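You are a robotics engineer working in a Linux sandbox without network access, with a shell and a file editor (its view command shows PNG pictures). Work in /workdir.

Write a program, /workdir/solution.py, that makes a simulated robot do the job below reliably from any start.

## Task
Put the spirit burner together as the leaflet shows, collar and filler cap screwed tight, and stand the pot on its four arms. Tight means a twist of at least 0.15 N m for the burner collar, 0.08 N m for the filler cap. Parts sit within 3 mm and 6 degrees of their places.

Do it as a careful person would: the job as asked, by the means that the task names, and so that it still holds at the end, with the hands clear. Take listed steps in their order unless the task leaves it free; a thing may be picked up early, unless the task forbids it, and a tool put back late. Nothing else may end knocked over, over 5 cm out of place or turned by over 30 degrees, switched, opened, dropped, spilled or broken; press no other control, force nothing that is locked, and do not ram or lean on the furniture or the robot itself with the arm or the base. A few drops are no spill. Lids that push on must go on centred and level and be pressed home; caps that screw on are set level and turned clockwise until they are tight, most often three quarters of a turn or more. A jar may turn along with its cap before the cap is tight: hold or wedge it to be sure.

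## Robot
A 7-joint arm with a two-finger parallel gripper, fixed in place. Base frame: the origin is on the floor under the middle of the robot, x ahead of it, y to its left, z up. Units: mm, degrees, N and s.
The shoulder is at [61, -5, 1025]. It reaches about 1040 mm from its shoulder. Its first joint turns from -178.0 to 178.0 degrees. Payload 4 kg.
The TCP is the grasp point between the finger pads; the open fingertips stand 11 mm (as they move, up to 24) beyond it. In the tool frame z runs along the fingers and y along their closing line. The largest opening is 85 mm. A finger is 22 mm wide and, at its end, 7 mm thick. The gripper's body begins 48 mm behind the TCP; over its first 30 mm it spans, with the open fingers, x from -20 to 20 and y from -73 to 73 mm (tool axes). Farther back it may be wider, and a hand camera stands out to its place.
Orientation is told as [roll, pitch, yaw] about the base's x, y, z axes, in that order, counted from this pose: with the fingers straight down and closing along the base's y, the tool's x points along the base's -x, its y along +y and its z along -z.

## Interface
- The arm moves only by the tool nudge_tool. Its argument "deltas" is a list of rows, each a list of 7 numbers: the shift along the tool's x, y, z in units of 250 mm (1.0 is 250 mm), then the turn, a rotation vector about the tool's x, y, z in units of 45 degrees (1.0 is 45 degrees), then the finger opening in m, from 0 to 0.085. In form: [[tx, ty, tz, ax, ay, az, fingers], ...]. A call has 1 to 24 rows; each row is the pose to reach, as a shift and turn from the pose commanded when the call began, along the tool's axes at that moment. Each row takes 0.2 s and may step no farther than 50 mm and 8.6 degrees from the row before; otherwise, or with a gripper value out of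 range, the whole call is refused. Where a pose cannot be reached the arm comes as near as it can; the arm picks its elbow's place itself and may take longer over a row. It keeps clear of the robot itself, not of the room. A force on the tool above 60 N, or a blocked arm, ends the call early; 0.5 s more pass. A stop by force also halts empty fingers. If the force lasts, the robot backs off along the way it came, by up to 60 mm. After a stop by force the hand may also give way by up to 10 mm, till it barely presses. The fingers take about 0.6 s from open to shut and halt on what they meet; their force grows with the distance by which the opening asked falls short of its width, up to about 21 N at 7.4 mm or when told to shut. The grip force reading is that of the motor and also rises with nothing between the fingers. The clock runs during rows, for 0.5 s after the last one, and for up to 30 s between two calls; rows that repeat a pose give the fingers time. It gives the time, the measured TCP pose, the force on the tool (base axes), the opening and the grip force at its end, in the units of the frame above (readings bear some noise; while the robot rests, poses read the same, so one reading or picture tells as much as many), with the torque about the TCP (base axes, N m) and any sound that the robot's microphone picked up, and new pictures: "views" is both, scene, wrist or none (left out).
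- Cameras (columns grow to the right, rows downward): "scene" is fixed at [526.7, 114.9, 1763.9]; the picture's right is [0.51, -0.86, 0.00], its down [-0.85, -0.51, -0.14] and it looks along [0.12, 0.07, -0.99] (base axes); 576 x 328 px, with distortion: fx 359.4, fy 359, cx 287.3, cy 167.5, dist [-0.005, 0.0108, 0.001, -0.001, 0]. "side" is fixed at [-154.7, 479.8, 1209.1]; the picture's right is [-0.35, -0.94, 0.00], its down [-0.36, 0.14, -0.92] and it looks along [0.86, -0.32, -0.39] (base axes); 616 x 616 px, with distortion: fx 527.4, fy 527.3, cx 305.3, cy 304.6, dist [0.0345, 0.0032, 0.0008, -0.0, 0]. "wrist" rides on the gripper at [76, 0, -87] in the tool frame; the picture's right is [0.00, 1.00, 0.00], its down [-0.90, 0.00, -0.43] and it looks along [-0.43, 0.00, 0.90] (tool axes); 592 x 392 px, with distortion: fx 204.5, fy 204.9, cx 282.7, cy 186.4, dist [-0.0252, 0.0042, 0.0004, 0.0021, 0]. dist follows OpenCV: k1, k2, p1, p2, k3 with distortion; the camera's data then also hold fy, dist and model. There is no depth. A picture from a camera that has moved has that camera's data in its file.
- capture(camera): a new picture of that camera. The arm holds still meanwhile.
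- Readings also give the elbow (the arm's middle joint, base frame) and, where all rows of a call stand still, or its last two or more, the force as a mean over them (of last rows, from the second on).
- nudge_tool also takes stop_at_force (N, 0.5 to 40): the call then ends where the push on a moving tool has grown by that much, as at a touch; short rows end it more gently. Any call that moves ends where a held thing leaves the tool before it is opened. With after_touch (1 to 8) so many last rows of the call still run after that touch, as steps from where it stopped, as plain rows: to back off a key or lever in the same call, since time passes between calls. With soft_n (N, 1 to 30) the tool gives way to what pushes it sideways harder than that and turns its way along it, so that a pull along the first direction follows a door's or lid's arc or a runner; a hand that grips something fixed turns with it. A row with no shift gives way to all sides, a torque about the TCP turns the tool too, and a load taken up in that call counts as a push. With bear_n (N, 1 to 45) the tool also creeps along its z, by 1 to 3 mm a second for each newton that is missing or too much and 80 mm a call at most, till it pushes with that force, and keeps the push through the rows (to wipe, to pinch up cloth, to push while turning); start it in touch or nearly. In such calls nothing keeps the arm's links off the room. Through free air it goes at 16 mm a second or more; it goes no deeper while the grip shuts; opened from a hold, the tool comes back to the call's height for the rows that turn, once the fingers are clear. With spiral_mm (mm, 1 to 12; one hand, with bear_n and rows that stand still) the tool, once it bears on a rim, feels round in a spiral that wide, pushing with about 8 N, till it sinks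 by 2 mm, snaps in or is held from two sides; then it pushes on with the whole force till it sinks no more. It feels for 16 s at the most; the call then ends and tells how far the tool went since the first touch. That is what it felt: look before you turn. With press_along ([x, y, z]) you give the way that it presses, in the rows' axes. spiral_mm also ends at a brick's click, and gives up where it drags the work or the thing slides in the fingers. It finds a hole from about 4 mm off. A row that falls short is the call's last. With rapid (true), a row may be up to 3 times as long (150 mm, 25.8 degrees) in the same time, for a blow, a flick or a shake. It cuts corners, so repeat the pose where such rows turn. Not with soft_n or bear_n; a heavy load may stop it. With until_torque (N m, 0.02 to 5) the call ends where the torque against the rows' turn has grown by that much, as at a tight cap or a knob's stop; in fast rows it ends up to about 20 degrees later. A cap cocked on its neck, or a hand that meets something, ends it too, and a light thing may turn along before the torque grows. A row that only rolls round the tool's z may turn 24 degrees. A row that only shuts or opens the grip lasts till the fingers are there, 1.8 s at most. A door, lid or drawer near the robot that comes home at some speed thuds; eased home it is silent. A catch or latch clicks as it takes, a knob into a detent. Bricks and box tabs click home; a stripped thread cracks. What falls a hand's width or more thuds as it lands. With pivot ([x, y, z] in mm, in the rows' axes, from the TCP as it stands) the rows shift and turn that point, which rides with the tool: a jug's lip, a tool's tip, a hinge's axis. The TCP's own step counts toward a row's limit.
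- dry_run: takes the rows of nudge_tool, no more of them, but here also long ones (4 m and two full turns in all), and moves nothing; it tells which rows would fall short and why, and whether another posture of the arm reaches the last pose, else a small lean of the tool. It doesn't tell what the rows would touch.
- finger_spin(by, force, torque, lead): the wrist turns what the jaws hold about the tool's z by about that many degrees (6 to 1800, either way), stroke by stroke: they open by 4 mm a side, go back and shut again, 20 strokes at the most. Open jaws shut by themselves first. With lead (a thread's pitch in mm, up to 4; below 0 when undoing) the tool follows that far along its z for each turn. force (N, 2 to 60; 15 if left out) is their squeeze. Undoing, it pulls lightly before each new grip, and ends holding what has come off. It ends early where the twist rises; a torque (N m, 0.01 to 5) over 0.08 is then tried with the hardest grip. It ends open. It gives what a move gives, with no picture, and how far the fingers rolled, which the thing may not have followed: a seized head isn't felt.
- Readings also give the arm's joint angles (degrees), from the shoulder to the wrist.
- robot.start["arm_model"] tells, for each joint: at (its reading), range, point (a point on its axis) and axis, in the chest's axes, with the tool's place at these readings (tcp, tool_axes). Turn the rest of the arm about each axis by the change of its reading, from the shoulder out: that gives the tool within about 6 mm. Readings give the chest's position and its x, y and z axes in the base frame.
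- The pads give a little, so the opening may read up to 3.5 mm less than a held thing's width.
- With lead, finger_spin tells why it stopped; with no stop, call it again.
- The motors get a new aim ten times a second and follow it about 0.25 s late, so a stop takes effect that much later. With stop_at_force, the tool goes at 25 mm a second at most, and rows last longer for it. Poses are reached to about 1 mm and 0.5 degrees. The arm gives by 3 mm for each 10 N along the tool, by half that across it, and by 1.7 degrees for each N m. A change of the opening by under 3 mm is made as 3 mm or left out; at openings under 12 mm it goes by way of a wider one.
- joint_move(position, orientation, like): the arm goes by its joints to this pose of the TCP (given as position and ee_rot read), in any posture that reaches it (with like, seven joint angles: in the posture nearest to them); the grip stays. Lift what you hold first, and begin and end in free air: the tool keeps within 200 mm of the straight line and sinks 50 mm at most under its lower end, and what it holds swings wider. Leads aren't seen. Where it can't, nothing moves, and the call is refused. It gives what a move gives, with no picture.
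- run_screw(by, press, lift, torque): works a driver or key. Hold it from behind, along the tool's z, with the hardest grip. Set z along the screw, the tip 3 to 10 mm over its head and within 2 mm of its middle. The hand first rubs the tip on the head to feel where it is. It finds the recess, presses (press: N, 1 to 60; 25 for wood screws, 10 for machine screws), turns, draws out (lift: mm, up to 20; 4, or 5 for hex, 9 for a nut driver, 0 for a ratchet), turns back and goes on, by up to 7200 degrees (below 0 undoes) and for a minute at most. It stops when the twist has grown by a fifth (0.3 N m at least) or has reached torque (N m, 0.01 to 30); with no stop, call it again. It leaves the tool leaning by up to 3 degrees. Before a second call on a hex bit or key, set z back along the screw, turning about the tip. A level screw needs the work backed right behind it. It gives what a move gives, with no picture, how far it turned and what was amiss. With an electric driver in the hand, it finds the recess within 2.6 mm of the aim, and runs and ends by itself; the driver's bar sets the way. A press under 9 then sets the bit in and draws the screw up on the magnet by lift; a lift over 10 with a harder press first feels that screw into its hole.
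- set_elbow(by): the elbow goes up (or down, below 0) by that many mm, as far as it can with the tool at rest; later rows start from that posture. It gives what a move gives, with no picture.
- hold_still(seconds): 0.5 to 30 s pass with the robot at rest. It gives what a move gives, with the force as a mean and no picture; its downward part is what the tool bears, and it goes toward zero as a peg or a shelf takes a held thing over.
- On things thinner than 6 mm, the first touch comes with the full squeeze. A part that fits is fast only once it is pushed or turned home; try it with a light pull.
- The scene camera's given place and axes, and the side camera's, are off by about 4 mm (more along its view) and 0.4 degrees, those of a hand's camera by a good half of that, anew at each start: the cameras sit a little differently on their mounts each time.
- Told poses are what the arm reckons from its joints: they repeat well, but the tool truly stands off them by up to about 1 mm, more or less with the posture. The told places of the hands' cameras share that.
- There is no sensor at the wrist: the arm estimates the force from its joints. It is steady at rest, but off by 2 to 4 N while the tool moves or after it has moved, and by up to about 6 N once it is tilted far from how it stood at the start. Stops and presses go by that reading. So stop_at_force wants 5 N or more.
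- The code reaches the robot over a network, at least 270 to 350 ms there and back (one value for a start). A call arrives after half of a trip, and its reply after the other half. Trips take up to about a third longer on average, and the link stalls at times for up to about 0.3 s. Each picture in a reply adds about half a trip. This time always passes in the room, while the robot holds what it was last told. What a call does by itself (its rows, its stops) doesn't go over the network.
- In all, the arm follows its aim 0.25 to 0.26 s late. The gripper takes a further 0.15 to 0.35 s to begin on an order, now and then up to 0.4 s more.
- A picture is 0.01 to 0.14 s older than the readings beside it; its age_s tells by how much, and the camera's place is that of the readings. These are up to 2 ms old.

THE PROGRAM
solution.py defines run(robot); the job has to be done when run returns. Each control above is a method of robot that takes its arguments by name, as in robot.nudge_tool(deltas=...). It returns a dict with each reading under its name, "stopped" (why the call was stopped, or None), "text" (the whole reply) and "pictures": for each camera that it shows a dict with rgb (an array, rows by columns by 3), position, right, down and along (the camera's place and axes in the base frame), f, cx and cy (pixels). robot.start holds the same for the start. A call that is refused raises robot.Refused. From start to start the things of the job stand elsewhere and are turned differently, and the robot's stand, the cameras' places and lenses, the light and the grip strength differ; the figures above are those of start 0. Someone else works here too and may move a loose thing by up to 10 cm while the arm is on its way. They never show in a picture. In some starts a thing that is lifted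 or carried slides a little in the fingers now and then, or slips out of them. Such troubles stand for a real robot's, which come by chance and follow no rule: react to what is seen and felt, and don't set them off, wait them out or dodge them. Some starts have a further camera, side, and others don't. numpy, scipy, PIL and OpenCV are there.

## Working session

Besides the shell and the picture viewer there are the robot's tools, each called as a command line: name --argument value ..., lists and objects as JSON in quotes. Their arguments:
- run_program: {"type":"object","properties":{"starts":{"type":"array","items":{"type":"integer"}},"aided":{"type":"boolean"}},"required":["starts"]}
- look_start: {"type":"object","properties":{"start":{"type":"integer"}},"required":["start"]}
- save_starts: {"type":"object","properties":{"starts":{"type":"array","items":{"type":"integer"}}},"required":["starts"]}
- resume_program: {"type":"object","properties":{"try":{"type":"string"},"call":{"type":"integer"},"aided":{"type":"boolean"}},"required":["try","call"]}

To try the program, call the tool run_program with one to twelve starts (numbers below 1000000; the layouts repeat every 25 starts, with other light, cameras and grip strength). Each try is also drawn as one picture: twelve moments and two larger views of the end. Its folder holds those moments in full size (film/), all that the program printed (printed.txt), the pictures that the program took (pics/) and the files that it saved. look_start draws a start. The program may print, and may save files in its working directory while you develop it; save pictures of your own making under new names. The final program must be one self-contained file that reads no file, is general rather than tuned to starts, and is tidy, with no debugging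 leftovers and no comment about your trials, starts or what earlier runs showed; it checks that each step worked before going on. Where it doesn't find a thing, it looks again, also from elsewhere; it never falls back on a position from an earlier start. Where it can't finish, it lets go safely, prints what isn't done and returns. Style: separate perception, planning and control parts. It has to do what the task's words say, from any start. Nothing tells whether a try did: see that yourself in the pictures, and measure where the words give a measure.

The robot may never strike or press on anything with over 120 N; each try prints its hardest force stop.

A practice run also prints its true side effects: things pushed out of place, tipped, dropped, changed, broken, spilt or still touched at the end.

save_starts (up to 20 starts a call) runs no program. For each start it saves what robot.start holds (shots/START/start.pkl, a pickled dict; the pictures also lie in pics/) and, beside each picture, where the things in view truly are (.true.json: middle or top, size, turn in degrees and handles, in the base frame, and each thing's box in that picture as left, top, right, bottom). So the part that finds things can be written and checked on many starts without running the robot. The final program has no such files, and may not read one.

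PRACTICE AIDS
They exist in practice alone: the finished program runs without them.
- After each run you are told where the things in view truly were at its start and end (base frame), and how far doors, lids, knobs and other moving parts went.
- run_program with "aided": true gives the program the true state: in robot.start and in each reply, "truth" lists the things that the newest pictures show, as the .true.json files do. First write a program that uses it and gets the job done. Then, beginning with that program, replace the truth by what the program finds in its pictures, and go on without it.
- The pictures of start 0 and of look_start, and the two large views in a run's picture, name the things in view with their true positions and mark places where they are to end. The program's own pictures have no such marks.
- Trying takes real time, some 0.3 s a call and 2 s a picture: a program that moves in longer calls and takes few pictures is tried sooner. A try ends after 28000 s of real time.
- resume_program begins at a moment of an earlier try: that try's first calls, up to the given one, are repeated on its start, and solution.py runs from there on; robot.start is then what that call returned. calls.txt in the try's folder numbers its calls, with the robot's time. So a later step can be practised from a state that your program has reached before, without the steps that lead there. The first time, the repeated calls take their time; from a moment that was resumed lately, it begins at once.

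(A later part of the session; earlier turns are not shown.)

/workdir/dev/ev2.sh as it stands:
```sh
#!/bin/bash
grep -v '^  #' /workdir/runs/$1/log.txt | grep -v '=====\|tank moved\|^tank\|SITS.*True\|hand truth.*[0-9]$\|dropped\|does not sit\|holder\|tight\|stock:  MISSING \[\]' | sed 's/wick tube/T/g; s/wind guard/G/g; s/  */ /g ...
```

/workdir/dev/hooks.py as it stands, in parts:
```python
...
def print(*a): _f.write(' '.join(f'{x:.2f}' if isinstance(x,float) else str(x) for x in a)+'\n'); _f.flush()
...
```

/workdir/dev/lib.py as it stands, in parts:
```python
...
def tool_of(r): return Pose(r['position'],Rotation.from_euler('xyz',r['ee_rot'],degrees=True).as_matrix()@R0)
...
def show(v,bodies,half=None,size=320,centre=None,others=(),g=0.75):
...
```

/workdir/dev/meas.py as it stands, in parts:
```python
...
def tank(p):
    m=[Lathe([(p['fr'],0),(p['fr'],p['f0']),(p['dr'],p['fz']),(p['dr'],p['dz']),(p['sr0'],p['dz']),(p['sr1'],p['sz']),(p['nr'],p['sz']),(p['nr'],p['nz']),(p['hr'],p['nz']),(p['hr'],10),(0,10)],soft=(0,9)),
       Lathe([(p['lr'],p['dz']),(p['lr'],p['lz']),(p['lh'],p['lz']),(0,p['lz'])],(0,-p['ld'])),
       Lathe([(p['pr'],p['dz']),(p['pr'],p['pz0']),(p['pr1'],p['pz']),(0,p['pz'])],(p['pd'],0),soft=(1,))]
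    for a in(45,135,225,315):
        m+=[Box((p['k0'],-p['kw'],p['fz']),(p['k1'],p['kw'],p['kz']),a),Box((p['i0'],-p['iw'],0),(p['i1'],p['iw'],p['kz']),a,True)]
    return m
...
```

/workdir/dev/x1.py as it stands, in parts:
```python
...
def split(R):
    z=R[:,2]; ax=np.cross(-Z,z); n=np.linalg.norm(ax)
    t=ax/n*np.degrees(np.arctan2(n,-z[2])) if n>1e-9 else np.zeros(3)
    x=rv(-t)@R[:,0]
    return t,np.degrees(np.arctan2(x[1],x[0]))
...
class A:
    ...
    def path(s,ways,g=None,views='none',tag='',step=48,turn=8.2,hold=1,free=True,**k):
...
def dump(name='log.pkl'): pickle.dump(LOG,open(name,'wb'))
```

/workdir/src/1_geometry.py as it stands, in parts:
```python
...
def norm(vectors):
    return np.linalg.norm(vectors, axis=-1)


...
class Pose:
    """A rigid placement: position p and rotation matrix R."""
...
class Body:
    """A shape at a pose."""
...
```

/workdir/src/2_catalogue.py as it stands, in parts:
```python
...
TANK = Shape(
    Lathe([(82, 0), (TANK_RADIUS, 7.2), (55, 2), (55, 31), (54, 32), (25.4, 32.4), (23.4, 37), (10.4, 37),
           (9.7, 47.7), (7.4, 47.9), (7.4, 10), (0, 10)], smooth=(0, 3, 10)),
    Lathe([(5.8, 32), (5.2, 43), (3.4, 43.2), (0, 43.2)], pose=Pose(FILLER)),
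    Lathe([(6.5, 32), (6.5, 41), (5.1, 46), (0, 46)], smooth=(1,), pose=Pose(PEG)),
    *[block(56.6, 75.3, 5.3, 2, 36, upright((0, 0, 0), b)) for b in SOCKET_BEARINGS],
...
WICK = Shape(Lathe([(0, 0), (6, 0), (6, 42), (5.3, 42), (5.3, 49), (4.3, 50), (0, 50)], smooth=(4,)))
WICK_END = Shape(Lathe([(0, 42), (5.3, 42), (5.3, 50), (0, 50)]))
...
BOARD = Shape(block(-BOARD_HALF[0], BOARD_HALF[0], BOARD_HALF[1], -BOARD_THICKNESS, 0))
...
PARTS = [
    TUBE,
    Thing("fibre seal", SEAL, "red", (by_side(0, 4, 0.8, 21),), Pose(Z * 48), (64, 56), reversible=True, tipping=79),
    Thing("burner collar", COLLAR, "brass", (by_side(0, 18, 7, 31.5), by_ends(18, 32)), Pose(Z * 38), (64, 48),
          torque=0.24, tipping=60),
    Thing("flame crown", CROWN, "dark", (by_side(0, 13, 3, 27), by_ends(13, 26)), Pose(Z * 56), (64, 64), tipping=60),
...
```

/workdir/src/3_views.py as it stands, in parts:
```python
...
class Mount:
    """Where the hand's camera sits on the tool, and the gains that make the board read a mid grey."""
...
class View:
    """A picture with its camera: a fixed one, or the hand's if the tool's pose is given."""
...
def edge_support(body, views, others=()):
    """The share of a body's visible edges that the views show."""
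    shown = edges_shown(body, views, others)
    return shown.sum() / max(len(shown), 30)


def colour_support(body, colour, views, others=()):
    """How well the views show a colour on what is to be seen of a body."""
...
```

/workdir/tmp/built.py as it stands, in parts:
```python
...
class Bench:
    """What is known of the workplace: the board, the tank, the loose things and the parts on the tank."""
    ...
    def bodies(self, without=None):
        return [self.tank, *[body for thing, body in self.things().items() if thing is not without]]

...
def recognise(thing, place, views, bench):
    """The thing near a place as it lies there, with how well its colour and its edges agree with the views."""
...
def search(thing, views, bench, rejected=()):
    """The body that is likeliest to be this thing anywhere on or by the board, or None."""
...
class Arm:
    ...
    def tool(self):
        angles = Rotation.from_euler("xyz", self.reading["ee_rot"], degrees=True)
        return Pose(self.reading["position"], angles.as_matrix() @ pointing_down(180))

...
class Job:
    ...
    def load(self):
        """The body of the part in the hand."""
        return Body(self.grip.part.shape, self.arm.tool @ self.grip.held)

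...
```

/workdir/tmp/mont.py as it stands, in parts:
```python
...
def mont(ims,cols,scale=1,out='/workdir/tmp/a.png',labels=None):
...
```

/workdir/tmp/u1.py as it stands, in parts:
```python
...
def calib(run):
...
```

```bash
cd /workdir && for s in 257 258 259 250; do echo "--- $s"; dev/ev2.sh 029_start$s 3500; done
```

```text
--- 257
FOUND T err [-.7 -.2 -.8] tilt 1/0 1.00 .69;grip seat [. . 59.5] 180.00 12 26;still [.13 .22 .] .68;DROP T 12 16 [-.58 -.48 60.77];SITS [.25 .95 -2.11] 1.49 .27 False;LIES T [-27.85 27.6 43.1] 91 err [-1.2 .9 -.3] tilt 90/91;FOUND T err [-1.4 .2 -.5] tilt 91/91 .39 .69;grip seat [19.48 . 51.39] 142.50 12 26;still [.15 -.83 -.] .72;DROP T 9 22 [.88 -2.4 98.58];SITS [1.46 .12 -3.66] 1.74 .24 False;stock: seal err [-.6 -.8 -6.3] tilt 14/0 !!! MISSING [];LIES T [-135.01 63.22 7.1] 90 err [.2 1.2 -.9] tilt 89/90;FOUND T err [.8 1.9 -1.3] tilt 89/90 .34 .38;grip board [29. . 21.5] 90.00 12 26;still [-.7 -.25 .] .40;FOUND T err [-2.6 -.9 -3.2] tilt 83/90 .32 .43;grip seat [-16.48 . 52.89] 142.50 12 26;still [-.75 .7 -.] .38;down [. . .] [.57 .07 35.08];SPIRAL [1.74 -.02 3.77];FOUND fibre seal err [-.8 -.8 -1.1] tilt 0/0 .81 .81;grip seat [. . 24.6] 180.00 21 35;still [-.14 -.34 .] .93;down [. . .] [.4 -.12 -.2];FOUND burner collar err [-.8 -.6 -.2] tilt 29/29 .88 .69;grip board [6.36 . 27.5] 135.00 31.50 45.50;still [.22 .41 .] .80;FOUND burner collar err [-1.1 -.7 -1.1] tilt 0/0 .86 .74;grip seat [. . 30.13] 180.00 31.50 45.50;still [.31 -.16 -.] .70;down [. . .] [.11 -.19 .2];FOUND flame crown err [-.6 -.3 -.6] tilt 0/0 .63 .79;grip seat [. . 26.42] 180.00 27 41;still [-.18 -.13 -.] .72;down [. . .] [.21 .04 .6];FOUND filler cap err [-1.5 .5 -1.3] tilt 0/0 .82 .81;grip seat [-4.9 . 30.49] 150.00 21 35;still [.11 -.23 .] .84;SLID 7;hand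 truth err [-.2 .8 -7.2] tilt 0/0 !!!;down [. . .] [.11 .21 -5.32];FOUND G err [29.2 106.8 12.8] tilt 89/0 !!! .08 .24;FOUND G err [-1.3 -.3 -1.1] tilt 0/0 .68 .69;grip seat [. . 42.99] 180.00 58 72;still [.03 -.15 .] .75;DROP G 12 18 [.33 -.35 95.9];SITS [-1.57 -1.76 .97] 5.11 .22 False;stock: guard err [-457. -146.3 723.5] tilt 74/90 !!! MISSING [];LIES G [230.77 -430.34 -706.9] 90 err [-457. -146.3 723.5] tilt 74/90 !!!;FOUND G err [-472.6 -145. 720.7] tilt 89/90 !!! .36 .47;grip board [. 19. 10.86] 90.00 38 52;still [-1.07 .16 .] .02;G: it is no longer there;stock: guard err [-245. -100. 719.6] tilt 5/90 !!! MISSING [];FOUND G err [-245.5 -89.6 725.] tilt 89/90 !!! .52 .32;grip board [-19.04 . 30.6] 127.50 58 72;still [-.78 -.78 -.] .16;G: it is no longer there;stock: guard err [-323.7 161.4 733.] tilt 86/90 !!! MISSING [];FOUND G err [-302.7 139.2 739.6] tilt 4/90 !!! .25 .07;stock: guard err [-457.3 -146.5 723.3] tilt 73/90 !!! MISSING [];FOUND G err [-473. -144.3 719.5] tilt 88/90 !!! .32 .40;grip board [23.78 . 29.49] 120.00 58 72;still [-1.64 1.73 .] .68;G: the fingers did not close on it;stock: guard err [-244.4 87.1 734.8] tilt 87/90 !!! MISSING [];FOUND G err [-254.6 59.2 740.] tilt 84/90 !!! .26 .35;stock: guard err [-395.2 230.5 750.2] tilt 86/90 !!! MISSING [];FOUND G err [-406.4 246.4 735.] tilt 89/90 !!! .30 .35;grip board [14.78 . 23.49] 120.00 58 72;still [-.25 -.21 .] .11;G: it is no longer there;stock: guard err [-514.6 -87.2 724.5] tilt 88/90 !!! MISSING [];FOUND G err [-523. -94.6 719.4] tilt 88/90 !!! .32 .35;stock: guard err [-700.8 95.3 715.5] tilt 12/90 !!! MISSING [];FOUND G err [-668.7 66.8 719.5] tilt 88/90 !!! .36 .28;stock: guard err [-391.6 225.3 769.9] tilt 87/90 !!! MISSING [];FOUND G err [-389.6 230.4 782.] tilt 89/90 !!! .05 .28;stock: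 guard err [-245.9 -89.4 727.2] tilt 90/90 !!! MISSING [];FOUND G err [-245.3 -91.8 723.3] tilt 88/90 !!! .50 .26;grip board [-22.04 . 32.1] 127.50 58 72;still [-.3 -.78 .] .18;G: it is no longer there;stock: guard err [-243.4 -100.5 729.5] til

--- 258
FOUND T err [-1.2 -.2 -1.] tilt 0/0 1.00 .73;grip seat [. . 59.5] 180.00 12 26;still [.09 -.31 .] .70;DROP T 12 16 [.25 .63 60.2];SITS [-1.4 -.64 -1.09] 1.95 .22 False;LIES T [2.2 -76.03 15.07] 90 err [-.2 .5 -1.8] tilt 89/90;FOUND T err [2. -1.9 -8.5] tilt 85/90 !!! .33 .45;grip seat [-19.63 . 50.13] 135.00 12 26;still [.28 -.08 .] .47;DROP T 12 23 [7.75 -14.87 96.15];SITS [.01 -.78 -2.4] 1.76 .27 False;LIES T [-62.7 -32.36 29.07] 134 err [-.8 -.9 -1.] tilt 44/134;FOUND T err [-.8 . -1.1] tilt 45/134 .32 .67;grip seat [-13. . 53.71] 150.00 12 26;still [.52 .1 .] .79;down [. . .] [.01 -. 3.21];FOUND fibre seal err [-1.1 .2 -1.1] tilt 0/0 .83 .89;grip seat [. . 24.6] 180.00 21 35;still [.06 -.04 .] .94;down [. . .] [-.06 .22 -.3];FOUND burner collar err [-.9 .1 -1.1] tilt 0/0 .84 .78;grip seat [. . 30.13] 180.00 31.50 45.50;still [-.25 -.13 .] .83;down [. . .] [-.4 .08 .2];FOUND flame crown err [-1.2 .3 -.6] tilt 0/0 .73 .80;grip seat [. . 26.42] 180.00 27 41;still [.03 .29 -.] .90;down [. . .] [-.06 -.15 -.2];FOUND filler cap err [-1.4 -. -1.3] tilt 0/0 .93 .87;grip seat [. . 31.8] 180.00 21 35;still [.11 .35 -.] .90;down [. . .] [-.23 -.33 .7];FOUND G err [-.7 -.1 -1.1] tilt 0/0 .74 .79;grip seat [. . 42.99] 180.00 58 72;still [-.41 .35 .] .84;DROP G 6 18 [-87.38 8.81 106.7];SITS [1.16 -1.83 .09] 5.84 .22 False;LIES G [-161.65 17.16 20.07] 0 err [-.8 -. -1.1] tilt 0/0;FOUND G err [-.8 .1 -1.1] tilt 0/0 .75 .80;grip seat [. . 42.99] 180.00 58 72;still [-.24 .04 .] .84;DROP G 11 17 [.03 .21 94.5];SITS [.94 -2.01 .09] 6.10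 .24 False;stock: guard err [-181.9 -296.4 -.7] tilt 84/90 !!! MISSING [];LIES G [-376.18 129.11 18.08] 90 err [-181.9 -296.4 -.7] tilt 84/90 !!!;FOUND G err [-202.9 -317.1 .5] tilt 30/90 !!! .36 .26;stock: guard err [-136.1 -341.9 -4.5] tilt 90/90 !!! MISSING [];FOUND G err [-130.4 -344.7 -.1] tilt 90/90 !!! .45 .37;grip board [17.78 . 5.49] 60.00 58 72;still [-.68 -.28 .] .13;G: it is no longer there;stock: guard err [379.2 -414.8 6.7] tilt 87/90 !!! MISSING [];FOUND G err [359.8 -437. .9] tilt 0/90 !!! .20 .09;stock: guard err [229.9 -155.9 -.3] tilt 87/90 !!! MISSING [];FOUND G err [238.9 -154.4 1.4] tilt 88/90 !!! .51 .37;grip board [-14.61 . -1.55] 37.50 58 72;still [-.87 .45 .] .31;G: the fingers met something;stock: guard err [236.5 -148.9 2.2] tilt 85/90 !!! MISSING [];FOUND G err [237.1 -144.4 -.4] tilt 88/90 !!! .50 .35;grip board [-14.61 . -1.55] 37.50 58 72;still [.02 -.19 .] .36;G: the fingers met something;stock: guard err [391.5 -609.3 -2.] tilt 86/90 !!! MISSING [];FOUND G err [387.7 -597.2 -.1] tilt 87/90 !!! .46 .42;grip board [16.97 . 29.96] 135.00 58 72;still [-.5 -.38 .] .38;G: the fingers met something;stock: guard err [-162.7 -318.7 -7.6] tilt 90/90 !!! MISSING [];FOUND G err [-156.1 -317.3 -1.7] tilt 88/90 !!! .43 .40;grip board [22.17 . 6.8] 67.50 58 72;still [-.17 -.13 -.] .25;G: the fingers did not close on it;stock: guard err [-136.3 -342.1 -6.2] tilt 90/90 !!! MISSING [];FOUND G err [-130.1 -344.8 -2.3] tilt 89/90 !!! .47 .41;grip board [-19.97 . 34.46] 135.00 58 72;still [.17 .56 .] .13;G: it is no longer there;STUCK the G could not be put in its place;real 4142;

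--- 259
FOUND T err [-.4 .3 -1.1] tilt 1/0 1.00 .71;grip seat [. . 59.5] 180.00 12 26;still [-.04 -.13 .] .67;DROP T 12 17 [.02 -.62 60.04];SITS [-.53 .87 .95] 2.63 .18 False;LIES T [-21.4 -19.7 47.48] 68 err [.8 1.2 -2.2] tilt 64/68;FOUND T err [-.4 1.1 -1.2] tilt 69/68 .41 .76;grip seat [-22.63 . 48.63] 135.00 12 26;still [-.02 .08 -.] .66;DROP T 4 19 [-26.54 -20.2 101.73];SITS [1.12 .28 -2.67] 1.52 .18 False;LIES T [177.73 -72.15 7.48] 90 err [-.4 -2.2 2.9] tilt 100/90;FOUND T err [.3 .6 -1.9] tilt 87/90 .34 .47;T: there is no room to grip it;FOUND T err [.1 1. -1.6] tilt 89/90 .35 .50;T: there is no room to grip it;FOUND T err [.5 -5.3 -1.3] tilt 90/90 .38 .42;grip board [-35.56 . 38.25] 112.50 12 26;still [-.26 -.18 -.] .46;T: the fingers met something;FOUND T err [.2 -.6 .1] tilt 93/90 .43 .48;T: there is no room to grip it;stock: tube err [211. 29.5 -11.2] tilt 91/90 !!! MISSING [];FOUND T err [212.9 32.1 -11.5] tilt 88/90 !!! .31 .37;FOUND T err [.2 .9 -1.8] tilt 87/90 .35 .48;T: there is no room to grip it;stock: tube err [105.1 -83.4 -2.2] tilt 172/90 !!! MISSING [];FOUND T err [106.7 -83.3 5.5] tilt 180/90 !!! .29 .26;FOUND T err [-.1 -.9 -.] tilt 93/90 .40 .47;T: there is no room to grip it;STUCK the T could not be put in its place;FOUND fibre seal err [.1 1.1 -1.5] tilt 0/0 .85 .87;grip seat [. . 24.6] 180.00 21 35;still [-.35 .01 .] .93;down [. . .] [-.15 -.3 .2];FOUND burner collar err [-.1 .3 -1.5] tilt 0/0 .87 .62;grip seat [. . 30.13] 180.00 31.50 45.50;still [-.04 -.21 .] .84;down [. . .] [.21 .56 .1];FOUND flame crown err [.2 .2 -1.] tilt 0/0 .66 .53;grip seat [-9.25 . 25.55] 150.00 27 41;still [-.26 -.09 .] .45;down [. . .] [-.08 .22 1.31];FOUND filler cap err [-.5 .9 -1.7] tilt 0/0 .85 .81;grip board [-10.9 . 30.49] 150.00 21 35;still [-.1 -.2 .] .78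;FOUND filler cap err [-.6 1. -1.7] tilt 0/0 .88 .83;grip seat [. . 31.8] 180.00 21 35;still [.15 -.31 -.] .87;down [. . .] [-.12 -.13 .8];FOUND G err [.1 .2 -1.5] tilt 0/0 .68 .77;grip seat [-3.34 . 42.75] 172.00 58 72;still [-.24 -.51 .] .86;DROP G 6 22 [-147.03 50.65 107.5];SITS [2.51 .91 2.45] 3.32 .18 False;LIES G [-244.78 84.99 20.48] 0 err [-.3 .8 -1.5] tilt 0/0;FOUND G err [-.1 .5 -1.5] tilt 0/0 .67 .79;grip seat [-4.17 . 42.62] 170.00 58 72;still [-.19 -.07 .] .86;G: stopped in row 5: the held thing left the tool; the commanded pose is now the;SITS [3.15 -.92 3.78] 6.42 .22 False;FOUND G err [-.3 .9 -1.5] tilt 0/0 .69 .72;grip seat [-4.99 . 42.46] 168.00 58 72;still [.16 -.28 .] .77;DROP G 12 21 [-33.88 11.06 108.9];SITS [1.62 -1.14 .38] 4.24 .15 False;LIES G [-119.73 39.59 20.48] 0 err [. .4 -1.5] tilt 0/0;FOUND G err [-. .2 -1.5] tilt 0/0 .71 .73;grip seat [. . 42.99] 180.00 58 72;still [-.08 .44 .] .83;down [. . .] [-.01 .64 .7];real 4775;

--- 250
FOUND T err [-.2 -.1 -.1] tilt 0/0 1.00 .75;grip seat [. . 59.5] 180.00 12 26;still [.22 -.24 -.] .72;DROP T 9 17 [-12.75 -11.07 91.35];SITS [-.39 .36 -2.69] .66 .20 False;stock: tube err [419.3 -160.3 -9.1] tilt 92/90 !!! MISSING [];LIES T [-104.58 -76.83 6.29] 90 err [419.3 -160.3 -9.1] tilt 92/90 !!!;FOUND T err [415.8 -165.4 -11.5] tilt 90/90 !!! .37 .44;grip board [-19. . -1.71] 30.00 12 26;still [-1.63 .75 -.] .40;T: the fingers met something;stock: tube err [308.6 -281.2 6.7] tilt 180/90 !!! MISSING [];FOUND T err [316.7 -266.3 6.7] tilt 0/90 !!! .31 .24;FOUND T err [-.6 -1.8 -2.] tilt 91/90 .33 .49;grip board [28.73 . 18.82] 82.50 12 20;still [-.68 -.54 .] .46;FOUND T err [1. -2.5 .6] tilt 92/90 .39 .38;grip board [. -25. 17.53] 90.00 50 64;still [-.03 .4 -.] .41;FOUND T err [-.9 -4.2 -.3] tilt 90/90 .36 .39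;grip board [-32. . 21.5] 90.00 12 26;still [.12 -.27 -.] .37;FOUND T err [-1. 8.2 .5] tilt 94/90 !!! .31 .32;stock: tube err [503.9 -247.7 -9.8] tilt 92/90 !!! MISSING [];FOUND T err [507.2 -244.7 -11.6] tilt 89/90 !!! .37 .40;grip seat [13. . 53.71] 150.00 12 26;still [-.67 1.14 .] .31;T: the fingers met something;stock: tube err [211.7 -50.4 14.1] tilt 30/90 !!! MISSING [];FOUND T err [193.9 -33.8 -1.9] tilt 79/90 !!! .26 .30;stock: tube err [499.9 -251.9 -10.8] tilt 91/90 !!! MISSING [];FOUND T err [528.5 -223.5 -11.4] tilt 92/90 !!! .39 .41;T: there is no room to grip it;stock: tube err [503.7 -248.3 -10.3] tilt 92/90 !!! MISSING [];FOUND T err [500.8 -250.8 -10.9] tilt 91/90 !!! .38 .42;grip seat [16.48 . 49.89] 142.50 12 26;still [-1.01 .43 -.] .32;T: the fingers met something;stock: tube err [497.8 -254.7 -10.9] tilt 91/90 !!! MISSING [];STUCK the T could not be put in its place;FOUND fibre seal err [-.2 .4 -.3] tilt 0/0 .86 .88;grip seat [. . 24.6] 180.00 21 35;still [.02 .25 .] .94;down [. . .] [.26 .67 .];FOUND burner collar err [-. -.4 -.3] tilt 0/0 .86 .80;grip seat [. . 30.13] 180.00 31.50 45.50;still [.02 .32 -.] .80;down [. . .] [-.04 -.17 .8];FOUND flame crown err [. -.6 .2] tilt 0/0 .65 .84;grip seat [. . 26.42] 180.00 27 41;still [.1 .1 .] .83;down [. . .] [.27 .23 .2];FOUND filler cap err [-.2 -.6 -.5] tilt 0/0 .93 .82;grip seat [-3.75 . 31.05] 157.50 21 35;still [-.32 .69 .] .85;down [. . .] [.04 .26 .14];FOUND G err [.1 -.3 -.3] tilt 0/0 .62 .75;grip seat [-1.67 . 42.93] 176.00 58 72;still [.14 -.2 .] .79;DROP G 7 20 [-103.6 31.64 107.81];SITS [1.87 .74 -.36] 6.35 .13 False;LIES G [-173.68 53.22 19.29] 0 err [-.1 .1 -.3] tilt 0/0;FOUND G err [-.1 .1 -.3] tilt 0/0 .60 .78;grip seat [. . 42.99] 180.00 58 72;still [-.26 -.17 -.] .78;DROP G 12 17 [.57 -.64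 83.4];SITS [-1.14 -2.34 .83] 5.27 .22 False;stock: tube err [504. -248.4 -10.7] tilt 92/90 !!! MISSING [];LIES G [-110.74 26.09 19.29] 180 err [-.4 .6 -.3] tilt 0/180;FOUND G err [-.7 .2 -.3] tilt 0/180 .60 .70;grip seat [. . 42.99] 180.00 58 72;still [-. .14 .] .70;down [. . .] [.13 .25 .6];real 4171;
```

```bash
cd /workdir && python3 - <<'P'
import glob,re,numpy as np
for name in ('wind guard','wick tube'):
    rows=[]
    for f in sorted(glob.glob('runs/02[2-9]_start*/log.txt')):
        for l in open(f):
            m=re.search(r'FOUND '+name+r' err \[(.*?)\] tilt (\d+)/(\d+)( !!!)? +([-\d.]+) ([-\d.]+)',l)
            if m:
                e=np.linalg.norm([float(x) for x in m[1].split()]); t=int(m[2])
                if 10<t<170: rows.append((e>25,float(m[6]),float(m[5]),t,int(m[3]),round(e),f[5:17]))
    print(name)
    for ph in (False,True):
        print(' phantom' if ph else ' real',' '.join(f'{r[1]:.2f}/{r[2]:.2f}@{r[3]}'.replace('0.','.') for r in sorted(rows) if r[0]==ph))
P
```

```text
wind guard
 real .27/.43@88 .45/.50@89 .62/.47@18 .66/.55@20
 phantom .19/.36@60 .23/.47@60 .24/.08@89 .24/.25@58 .26/.36@30 .26/.50@88 .28/.05@89 .28/.36@88 .31/.23@83 .31/.47@89 .32/.52@89 .34/.40@86 .35/.26@84 .35/.30@89 .35/.32@88 .35/.50@88 .37/.45@90 .37/.51@88 .37/.52@87 .40/.32@88 .40/.43@88 .41/.47@89 .42/.46@87 .47/.36@89
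wick tube
 real .28/.30@82 .32/.31@94 .33/.38@98 .34/.41@90 .36/.32@94 .38/.32@89 .38/.33@90 .38/.34@89 .38/.35@91 .38/.37@92 .38/.39@92 .38/.41@89 .38/.41@93 .39/.36@90 .40/.35@95 .40/.42@107 .42/.38@90 .42/.38@92 .42/.38@92 .42/.42@88 .43/.32@83 .43/.49@90 .45/.33@85 .47/.34@87 .47/.40@93 .47/.41@91 .48/.35@87 .48/.35@93 .48/.43@93 .49/.30@20 .49/.33@91 .49/.41@90 .49/.48@88 .50/.33@88 .50/.35@89 .50/.35@95 .51/.36@89 .51/.42@89 .52/.39@86 .52/.41@89 .52/.42@89 .52/.47@85 .54/.35@91 .54/.38@88 .55/.36@88 .55/.37@91 .55/.45@89 .56/.33@86 .56/.33@88 .56/.34@88 .57/.36@89 .57/.36@93 .59/.32@83 .59/.39@87 .60/.43@87 .61/.42@90 .61/.49@88 .62/.38@89 .64/.38@89 .67/.32@45 .69/.39@91 .75/.36@89 .75/.41@90 .76/.41@69 .76/.41@119 .77/.39@89 .87/.36@70
 phantom .17/.21@91 .26/.32@76 .26/.36@101 .27/.37@62 .30/.26@79 .30/.42@95 .34/.35@91 .35/.30@87 .37/.14@80 .37/.31@88 .38/.37@85 .40/.37@89 .41/.30@92 .41/.39@92 .42/.31@90 .42/.38@91 .43/.33@89 .44/.30@90 .44/.37@90 .46/.29@91 .52/.12@89 .54/.09@90 .63/.39@90
```

```bash
cd /workdir && cat tmp/u1.py; cat tmp/mont.py; cat dev/hooks.py | head -80; ls runs/029_start250
```

```text
import sys; sys.path.insert(0,'/workdir/dev')
from lib import *
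def calib(run):
    m=Mount(); vs=views_of(run,m); cal=[v for v in vs if v.tag in('cal','')]
    cal=cal[:[i for i,v in enumerate(vs) if v.tag=='survey'][0]][-(4 if run<'017' else 6):]
    place=spot_tank(cal[0]); balance(cal[0],place); tank=find_tank(place,cal,m)
    if run<'017':
        sv=[v for v in vs if v.tag=='survey'][:8]; sv=[v for v in sv if edge_support(tank,[v])>.3 and len(visible_edges(v,tank).pixels)>300]
        fit(tank,sv+cal,LEVEL,(4,3,2,2),mount=m)
    b=Bench(); b.tank=tank; b.board=find_board(cal,tank)
    return vs,b,m
def truth(vs,name):
    for v in vs:
        for t in v.r['truth'] or []:
            if t['name']==name and 'tilt' in t: return t
import cv2,sys,glob,numpy as np
def mont(ims,cols,scale=1,out='/workdir/tmp/a.png',labels=None):
    ims=[cv2.resize(i,None,fx=scale,fy=scale,interpolation=cv2.INTER_CUBIC if scale>=1 else cv2.INTER_AREA) for i in ims]
    h=max(i.shape[0] for i in ims); w=max(i.shape[1] for i in ims)
    rows=(len(ims)+cols-1)//cols
    o=np.zeros((rows*h,cols*w,3),np.uint8)
    for k,i in enumerate(ims):
        y,x=k//cols*h,k%cols*w
        o[y:y+i.shape[0],x:x+i.shape[1]]=i
        if labels: cv2.putText(o,str(labels[k]),(x+3,y+14),0,0.45,(0,255,255),1)
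    cv2.imwrite(out,o)
def gam(i,g=0.7): return (255*(i/255.)**g).astype(np.uint8)


# ---- dev hooks
import pickle as _pk, time as _time
LOG=[]; TAG=['']; TRUTH={}
_f=open('log.txt','a'); _t0=_time.time()
np.set_printoptions(precision=2,suppress=True,linewidth=200)
def print(*a): _f.write(' '.join(f'{x:.2f}' if isinstance(x,float) else str(x) for x in a)+'\n'); _f.flush()
_known=('time_s','position','ee_rot','ft_force','mean force','moment','gripper_width','grip_force','joint angles','elbow',"joints allow a turn about the tool's z of",'chest position','chest axes')
class Spy:
    def __init__(s,r): s._r=r; s.start=r.start; s.Refused=r.Refused; s.n=0; s.last=r.start; s.note('start',r.start,{})
    def note(s,name,r,k):
        if 'position' in r: s.last=r
        for t in r.get('truth') or []:
            if t['name']!='pot arm' and 'tilt' in t: TRUTH[t['name']]=t
        arms=[t for t in r.get('truth') or [] if t['name']=='pot arm']
        if arms: TRUTH['arms']=arms
        if r.get('pictures'): LOG.append((TAG[0],dict(s.last,pictures=r['pictures'],truth=r.get('truth'),n=s.n)))
        if 'position' in r:
            o={a:b for a,b in k.items() if a not in('deltas','views')}
            print(f"  #{s.n} {r['time_s']:.0f}s",name[:5],len(k.get('deltas',[])),o or '',r['position'],r['ee_rot'],'F',r.get('mean force') or r['ft_force'],r['moment'],'w',r['gripper_width'],r['grip_force'],np.round(r['joint angles']).astype(int).tolist(),'STOP '+r['stopped'] if r['stopped'] else '',f'pic{len(LOG)-1}' if r.get('pictures') else '',*[l for l in r['text'].split('\n') if l.split(':')[0] not in _known and l not in('done','')and l!=r['stopped']])
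        else: print(f'  #{s.n}',name,f'pic{len(LOG)-1}' if r.get('pictures') else r['text'][:300])
    def __getattr__(s,name):
        def f(**k):
            r=getattr(s._r,name)(**k); s.n+=1; s.note(name,r,k); return r
        return f
def dev_truth(part,body):
    ts=TRUTH.get('arms',[]) if part in ARMS else [TRUTH[k] for k in [{'pot':'one cup pot'}.get(part.name,part.name)] if k in TRUTH]
    return min(ts,key=lambda t:norm(body.middle-t['centre'])) if ts else None
def dev_err(part,body):
    t=dev_truth(part,body)
    return f"at {body.middle.round(1)} tilt {body.pose.tilt:.0f}" if t is None else f"err {(body.middle-t['centre']).round(1)} tilt {body.pose.tilt:.0f}/{t['tilt']}"+(' !!!' if norm(body.middle-t['centre'])>6 else '')
def dev_stock(job):
    print('   stock:',' | '.join(th.name.split()[-1]+' '+dev_err(th,b) for th,b in job.bench.loose.items() if '!' in dev_err(th,b) or not TRUTH),'MISSING',[p.name for p in PARTS if p not in job.bench.loose and p not in job.bench.seated])
def dev_found(job,part,body,share,support): print('   FOUND',part.name,dev_err(part,body),float(share),float(support))
def dev_hand(job):
    b=Body(job.grip.part.shape,job.arm.tool@job.grip.held)
    if TRUTH: print('   hand truth',dev_err(job.grip.part,b))
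_run=run
def run(robot):
    try: _run(Spy(robot))
    except Exception:
        import traceback; print(traceback.format_exc()); raise
    finally: print('real',round(_time.time()-_t0)); _pk.dump(LOG,open('log.pkl','wb'))
calls.txt
film
film.png
log.pkl
log.txt
pics
printed.txt
solution.py
```

```bash
cd /workdir && cat > tmp/y1.py <<'P'
# collect every close look (3 views) at a steel part, real or phantom
import sys; sys.path.insert(0,'/workdir/tmp')
from u1 import *
import re
cv2.setNumThreads(1)
out=[]
for d in sorted(glob.glob('/workdir/runs/02[2-9]_start*'))[int(sys.argv[1])::2]:
    run=os.path.basename(d)
    if not os.path.exists(d+'/log.pkl'): continue
    L=open(d+'/log.txt').read().split('\n'); cs=[]; pics=[]
    for l in L:
        m=re.search(r' pic(\d+)',l)
        if m: pics.append(int(m[1]))
        m=re.search(r'FOUND (wind guard|wick tube) err \[(.*?)\] tilt (\d+)/(\d+)( !!!)? +([-\d.]+) ([-\d.]+)',l)
        if m:
            e=np.array([float(x) for x in m[2].split()])
            if 10<int(m[3])<170 or norm(e)>25: cs.append((m[1],e,int(m[3]),int(m[4]),float(m[6]),float(m[7]),pics[-3:]))
    if not cs: continue
    vs,b,m=calib(run); LOG=pickle.load(open(d+'/log.pkl','rb'))
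    for name,e,t,tt,sh,su,pics in cs:
        rs=[LOG[k] for k in pics]
        if not all(tag.startswith('locate') for tag,_ in rs): continue
        tr=None
        for tag,r in LOG[:pics[-1]+1][::-1]:
            tr=next((x for x in r['truth'] or [] if x['name']==name and 'tilt' in x),None)
            if tr: break
        pi=0 if name=='wick tube' else 5
        views=[View(r['pictures']['wrist'],m,tool_of(r),r['gripper_width']) for _,r in rs]
        b.seated={p:p.seat for p in PARTS[:pi]}; b.loose={}
        tk=b.tank.pose
        tank_t=next((x for tag,r in LOG[:pics[-1]+1][::-1] for x in r['truth'] or [] if 'tank' in x['name']),None)
        place=np.array(tr['centre'])+e
        out.append(dict(run=run,part=pi,t=tr,place=place,phantom=norm(e)>25,logged=(t,sh,su),m=(m.pose.p,m.pose.R,m.gains),tank=(tk.p,tk.R),board=(b.board.pose.p,b.board.pose.R),survey=[],close=[(v.r['pictures']['wrist'] if hasattr(v,'r') else r['pictures']['wrist'],v.tool.p,v.tool.R,v.opening) for v,(_,r) in zip(views,rs)]))
    print(run,len(out),flush=True)
pickle.dump(out,open(f'/workdir/tmp/close{sys.argv[1]}.pkl','wb'))
P
(python3 tmp/y1.py 0 > tmp/o0.txt 2>&1 &  python3 tmp/y1.py 1 > tmp/o1.txt 2>&1; wait); tail -2 tmp/o0.txt tmp/o1.txt
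```

```text
tail: option used in invalid context -- 2
```

```bash
cd /workdir && tail -n2 tmp/o0.txt; tail -n2 tmp/o1.txt; cat > tmp/y2.py <<'P'
import sys; sys.path.insert(0,'/workdir/dev')
from lib import *
cv2.setNumThreads(1)
C=sorted(pickle.load(open('/workdir/tmp/close0.pkl','rb'))+pickle.load(open('/workdir/tmp/close1.pkl','rb')),key=lambda c:(c['part'],c['phantom'],c['run']))
def case(i):
    c=C[i]; m=Mount(); m.pose=Pose(*c['m'][:2]); m.gains=c['m'][2]; b=Bench(); b.tank=Body(TANK,Pose(*c['tank'])); b.board=Body(BOARD,Pose(*c['board']))
    b.seated={p:p.seat for p in PARTS[:c['part']]}
    return PARTS[c['part']],c,[View(pic,m,Pose(p,R),o) for pic,p,R,o in c['close']],b
if __name__=='__main__':
  res={}
  for i in range(len(C))[int(sys.argv[1])::2]:
    p,c,cl,b=case(i)
    body,share,sup=recognise(p,c['place'],cl,b)
    res[i]=(body.pose.p,body.pose.R,share,sup)
  pickle.dump(res,open(f'/workdir/tmp/rec{sys.argv[1]}.pkl','wb'))
P
(python3 tmp/y2.py 0 > tmp/o0.txt 2>&1 &  python3 tmp/y2.py 1 > tmp/o1.txt 2>&1; wait); cat tmp/o0.txt tmp/o1.txt
cat > tmp/y3.py <<'P'
import sys; sys.path.insert(0,'/workdir/tmp')
from y2 import *
Rr={**pickle.load(open('/workdir/tmp/rec0.pkl','rb')),**pickle.load(open('/workdir/tmp/rec1.pkl','rb'))}
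def got(i):
    p,c,cl,b=case(i); r=Rr[i]; return p,c,cl,b,Body(p.shape,Pose(r[0],r[1])),r[2],r[3]
if __name__=='__main__':
    ims=[];lab=[]
    for i in eval(sys.argv[1]):
        p,c,cl,b,body,sh,su=got(i)
        ims.append(show(cl[0],[],half=p.shape.radius*1.5,size=150,centre=body.middle)); lab.append(f"{i} {'P' if c['phantom'] else ''} {su:.2f}")
    mont(ims,10,labels=lab)
P
python3 - <<'P'
import sys; sys.path.insert(0,'/workdir/tmp')
from y2 import *
import itertools
for k,g in itertools.groupby(range(len(C)),key=lambda i:(C[i]['part'],C[i]['phantom'])): g=list(g); print(k,g[0],g[-1])
P
```

```text
029_start257 67
029_start259 76
029_start256 39
029_start258 49
(0, np.False_) 0 66
(0, np.True_) 67 93
(5, np.False_) 94 97
(5, np.True_) 98 124
```

```bash
cd /workdir && python3 tmp/y3.py "list(range(0,67,2))+list(range(67,93))"
```

```text
(no output)
```

View /workdir/tmp/a.png

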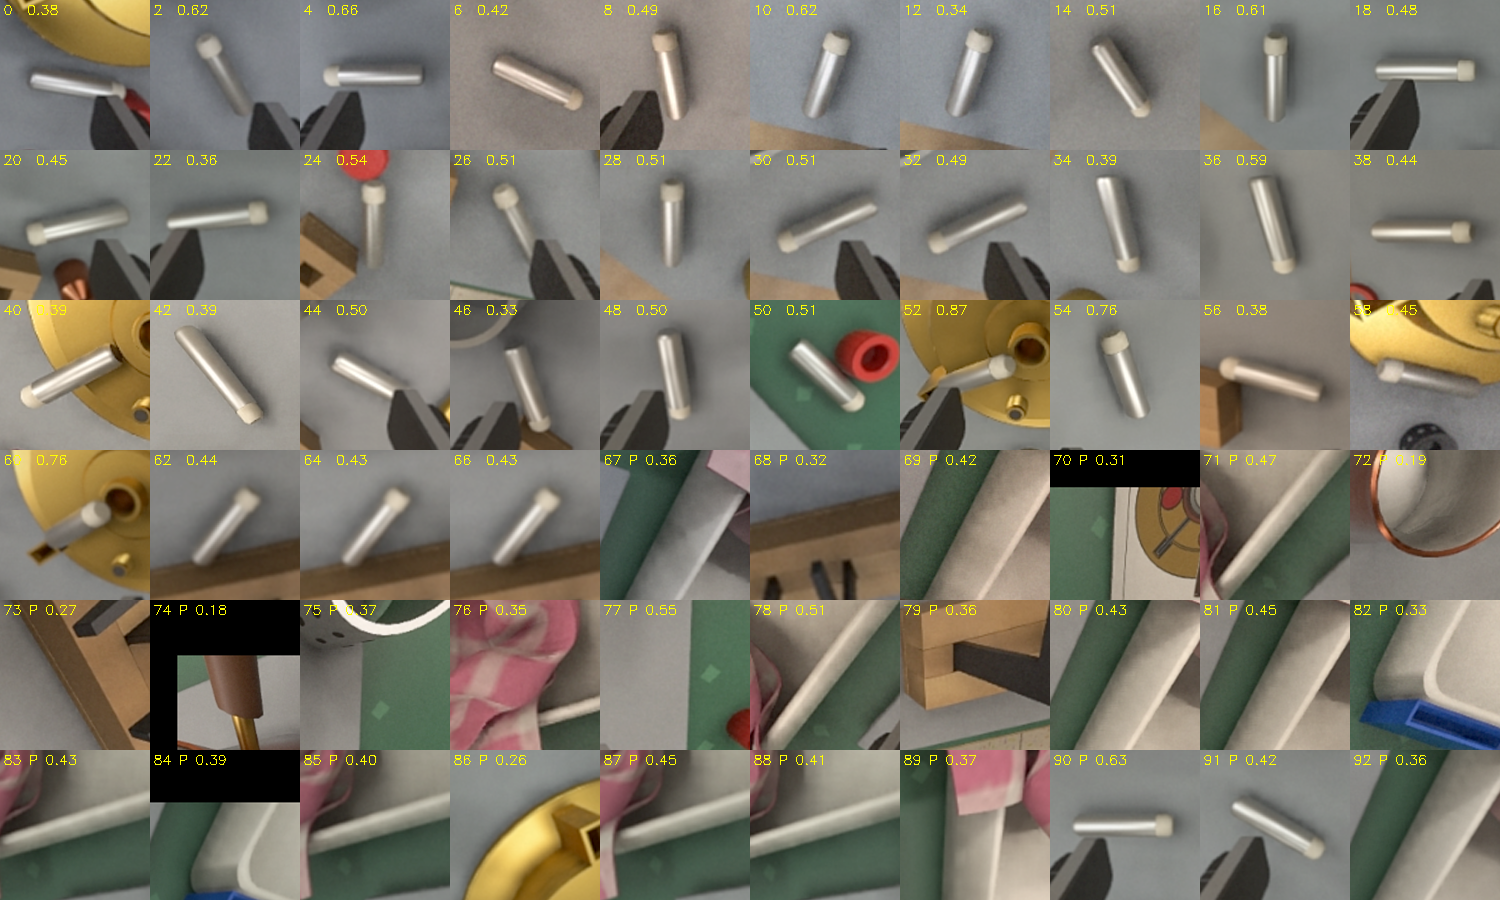

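```bash
cd /workdir && cat > tmp/y4.py <<'P'
import sys; sys.path.insert(0,'/workdir/tmp')
from y3 import *
for i in range(94):
    p,c,cl,b,body,sh,su=got(i)
    o=[b.board,*b.bodies()]
    w=lambda dz:colour_support(Body(WICK_END,body.pose@Pose(Z*dz)),'white',cl)
    e=lambda dz:edge_support(Body(WICK,body.pose@Pose(Z*dz)),cl,o)
    print(i,'P' if c['phantom'] else ' ',f't{body.pose.tilt:.0f} sh {sh:.2f} su {su:.2f} w {w(0):.2f} w+ {w(16):.2f} w- {w(-58):.2f} e+ {e(55):.2f} e- {e(-55):.2f}')
P
python3 tmp/y4.py | sed 's/0\././g' | paste - - ; python3 tmp/y3.py "range(94,125)"
```

```text
0   t93 sh .40 su .38 w .36 w+ .01 w- .00 e+ .02 e- .11	1   t87 sh .40 su .58 w .54 w+ .10 w- .00 e+ .04 e- .05
2   t89 sh .35 su .62 w .65 w+ .00 w- .01 e+ .05 e- .04	3   t88 sh .36 su .55 w .64 w+ .00 w- .02 e+ .03 e- .02
4   t90 sh .35 su .66 w .67 w+ .05 w- .00 e+ .02 e- .02	5   t90 sh .35 su .47 w .53 w+ .00 w- .04 e+ .06 e- .14
6   t88 sh .38 su .42 w .50 w+ .07 w- .06 e+ .12 e- .05	7   t89 sh .42 su .52 w .32 w+ .03 w- .00 e+ .06 e- .05
8   t89 sh .47 su .49 w .50 w+ .00 w- .01 e+ .06 e- .07	9   t87 sh .38 su .57 w .52 w+ .00 w- .00 e+ .14 e- .12
10   t89 sh .39 su .62 w .61 w+ .01 w- .01 e+ .08 e- .08	11   t89 sh .36 su .57 w .63 w+ .07 w- .00 e+ .05 e- .06
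12   t88 sh .40 su .34 w .47 w+ .04 w- .00 e+ .09 e- .04	13   t94 sh .34 su .48 w .51 w+ .01 w- .00 e+ .17 e- .27
14   t87 sh .41 su .51 w .50 w+ .00 w- .00 e+ .04 e- .07	15   t119 sh .41 su .76 w .54 w+ .08 w- .00 e+ .14 e- .10
16   t87 sh .43 su .61 w .61 w+ .02 w- .01 e+ .05 e- .07	17   t90 sh .41 su .61 w .67 w+ .08 w- .14 e+ .07 e- .04
18   t96 sh .44 su .48 w .56 w+ .07 w- .03 e+ .08 e- .02	19   t89 sh .42 su .65 w .65 w+ .13 w- .12 e+ .02 e- .09
20   t88 sh .33 su .45 w .49 w+ .00 w- .00 e+ .04 e- .04	21   t95 sh .39 su .32 w .47 w+ .00 w- .00 e+ .03 e- .02
22   t85 sh .39 su .36 w .13 w+ .00 w- .00 e+ .03 e- .00	23   t94 sh .31 su .32 w .25 w+ .07 w- .00 e+ .05 e- .04
24   t88 sh .32 su .54 w .63 w+ .00 w- .00 e+ .08 e- .03	25   t89 sh .34 su .53 w .68 w+ .01 w- .00 e+ .03 e- .08
26   t92 sh .37 su .51 w .53 w+ .00 w- .00 e+ .05 e- .10	27   t85 sh .47 su .51 w .78 w+ .05 w- .00 e+ .03 e- .10
28   t93 sh .46 su .51 w .58 w+ .00 w- .00 e+ .04 e- .04	29   t88 sh .44 su .39 w .36 w+ .01 w- .01 e+ .05 e- .03
30   t89 sh .39 su .51 w .57 w+ .03 w- .00 e+ .05 e- .03	31   t86 sh .37 su .49 w .41 w+ .00 w- .00 e+ .02 e- .06
32   t90 sh .39 su .49 w .56 w+ .04 w- .00 e+ .05 e- .03	33   t91 sh .35 su .54 w .69 w+ .00 w- .09 e+ .05 e- .03
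34   t83 sh .47 su .39 w .49 w+ .05 w- .00 e+ .03 e- .05	35   t90 sh .32 su .37 w .26 w+ .00 w- .02 e+ .09 e- .10
36   t83 sh .33 su .59 w .59 w+ .00 w- .00 e+ .02 e- .03	37   t91 sh .37 su .45 w .39 w+ .01 w- .00 e+ .06 e- .01
38   t90 sh .35 su .44 w .36 w+ .00 w- .00 e+ .00 e- .02	39   t89 sh .35 su .58 w .51 w+ .00 w- .02 e+ .01 e- .02
40   t33 sh .30 su .39 w .58 w+ .15 w- .00 e+ .09 e- .00	41   t89 sh .39 su .77 w .33 w+ .00 w- .00 e+ .12 e- .11
42   t93 sh .36 su .39 w .37 w+ .00 w- .00 e+ .02 e- .02	43   t91 sh .33 su .65 w .32 w+ .00 w- .00 e+ .04 e- .03
44   t87 sh .32 su .50 w .45 w+ .00 w- .00 e+ .06 e- .04	45   t95 sh .37 su .40 w .30 w+ .00 w- .00 e+ .04 e- .00
46   t84 sh .29 su .33 w .38 w+ .03 w- .00 e+ .14 e- .14	47   t90 sh .31 su .28 w .38 w+ .07 w- .00 e+ .16 e- .15
48   t88 sh .32 su .50 w .49 w+ .00 w- .00 e+ .06 e- .03	49   t85 sh .36 su .53 w .56 w+ .04 w- .02 e+ .02 e- .13
50   t88 sh .43 su .51 w .47 w+ .00 w- .01 e+ .01 e- .02	51   t88 sh .50 su .61 w .41 w+ .00 w- .00 e+ .03 e- .01
52   t70 sh .36 su .87 w .58 w+ .00 w- .00 e+ .11 e- .19	53   t89 sh .35 su .75 w .53 w+ .00 w- .00 e+ .12 e- .09
54   t90 sh .40 su .76 w .45 w+ .00 w- .00 e+ .01 e- .02	55   t91 sh .38 su .70 w .72 w+ .01 w- .00 e+ .06 e- .12
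56   t89 sh .33 su .38 w .56 w+ .01 w- .00 e+ .03 e- .01	57   t83 sh .33 su .43 w .60 w+ .01 w- .00 e+ .01 e- .05
58   t85 sh .32 su .45 w .53 w+ .04 w- .00 e+ .14 e- .10	59   t24 sh .30 su .40 w .41 w+ .05 w- .10 e+ .19 e- .00
60   t69 sh .42 su .76 w .67 w+ .00 w- .00 e+ .09 e- .13	61   t87 sh .32 su .46 w .69 w+ .00 w- .00 e+ .02 e- .11
62   t89 sh .33 su .44 w .61 w+ .02 w- .01 e+ .05 e- .12	63   t88 sh .34 su .47 w .73 w+ .02 w- .00 e+ .02 e- .12
64   t88 sh .38 su .43 w .60 w+ .01 w- .00 e+ .05 e- .13	65   t87 sh .33 su .46 w .71 w+ .00 w- .00 e+ .01 e- .12
66   t88 sh .36 su .43 w .58 w+ .00 w- .00 e+ .05 e- .12	67 P t89 sh .35 su .36 w .26 w+ .23 w- .12 e+ .29 e- .29
68 P t88 sh .36 su .32 w .01 w+ .00 w- .00 e+ .19 e- .31	69 P t90 sh .28 su .42 w .12 w+ .10 w- .04 e+ .37 e- .26
70 P t95 sh .41 su .31 w .80 w+ .80 w- .86 e+ .16 e- .18	71 P t90 sh .33 su .47 w .37 w+ .41 w- .24 e+ .55 e- .34
72 P t177 sh .33 su .19 w .00 w+ .01 w- .00 e+ .00 e- .12	73 P t88 sh .31 su .27 w .01 w+ .01 w- .00 e+ .30 e- .14
74 P t90 sh .24 su .18 w .04 w+ .02 w- .02 e+ .08 e- .17	75 P t91 sh .15 su .37 w .15 w+ .14 w- .00 e+ .26 e- .27
76 P t109 sh .17 su .35 w .00 w+ .00 w- .00 e+ .23 e- .17	77 P t90 sh -.02 su .55 w .24 w+ .22 w- .08 e+ .61 e- .53
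78 P t90 sh .31 su .51 w .42 w+ .68 w- .34 e+ .69 e- .33	79 P t91 sh .27 su .36 w .04 w+ .08 w- .01 e+ .07 e- .25
80 P t89 sh .32 su .43 w .48 w+ .33 w- .28 e+ .30 e- .35	81 P t90 sh .30 su .45 w .45 w+ .35 w- .38 e+ .34 e- .38
82 P t90 sh .30 su .33 w .55 w+ .52 w- .00 e+ .16 e- .05	83 P t88 sh .37 su .43 w .23 w+ .22 w- .23 e+ .31 e- .24
84 P t92 sh .31 su .39 w .28 w+ .29 w- .00 e+ .29 e- .04	85 P t90 sh .37 su .40 w .21 w+ .20 w- .13 e+ .26 e- .22
86 P t92 sh .30 su .26 w .00 w+ .00 w- .00 e+ .03 e- .06	87 P t90 sh .32 su .45 w .30 w+ .24 w- .17 e+ .37 e- .25
88 P t90 sh .37 su .41 w .26 w+ .27 w- .20 e+ .27 e- .33	89 P t177 sh .30 su .37 w .35 w+ .29 w- .11 e+ .22 e- .15
90 P t90 sh .38 su .63 w .46 w+ .00 w- .00 e+ .03 e- .02	91 P t90 sh .36 su .42 w .45 w+ .01 w- .00 e+ .05 e- .01
92 P t88 sh .33 su .36 w .30 w+ .30 w- .24 e+ .27 e- .20	93 P t23 sh .32 su .24 w .67 w+ .40 w- .14 e+ .16 e- .07
```

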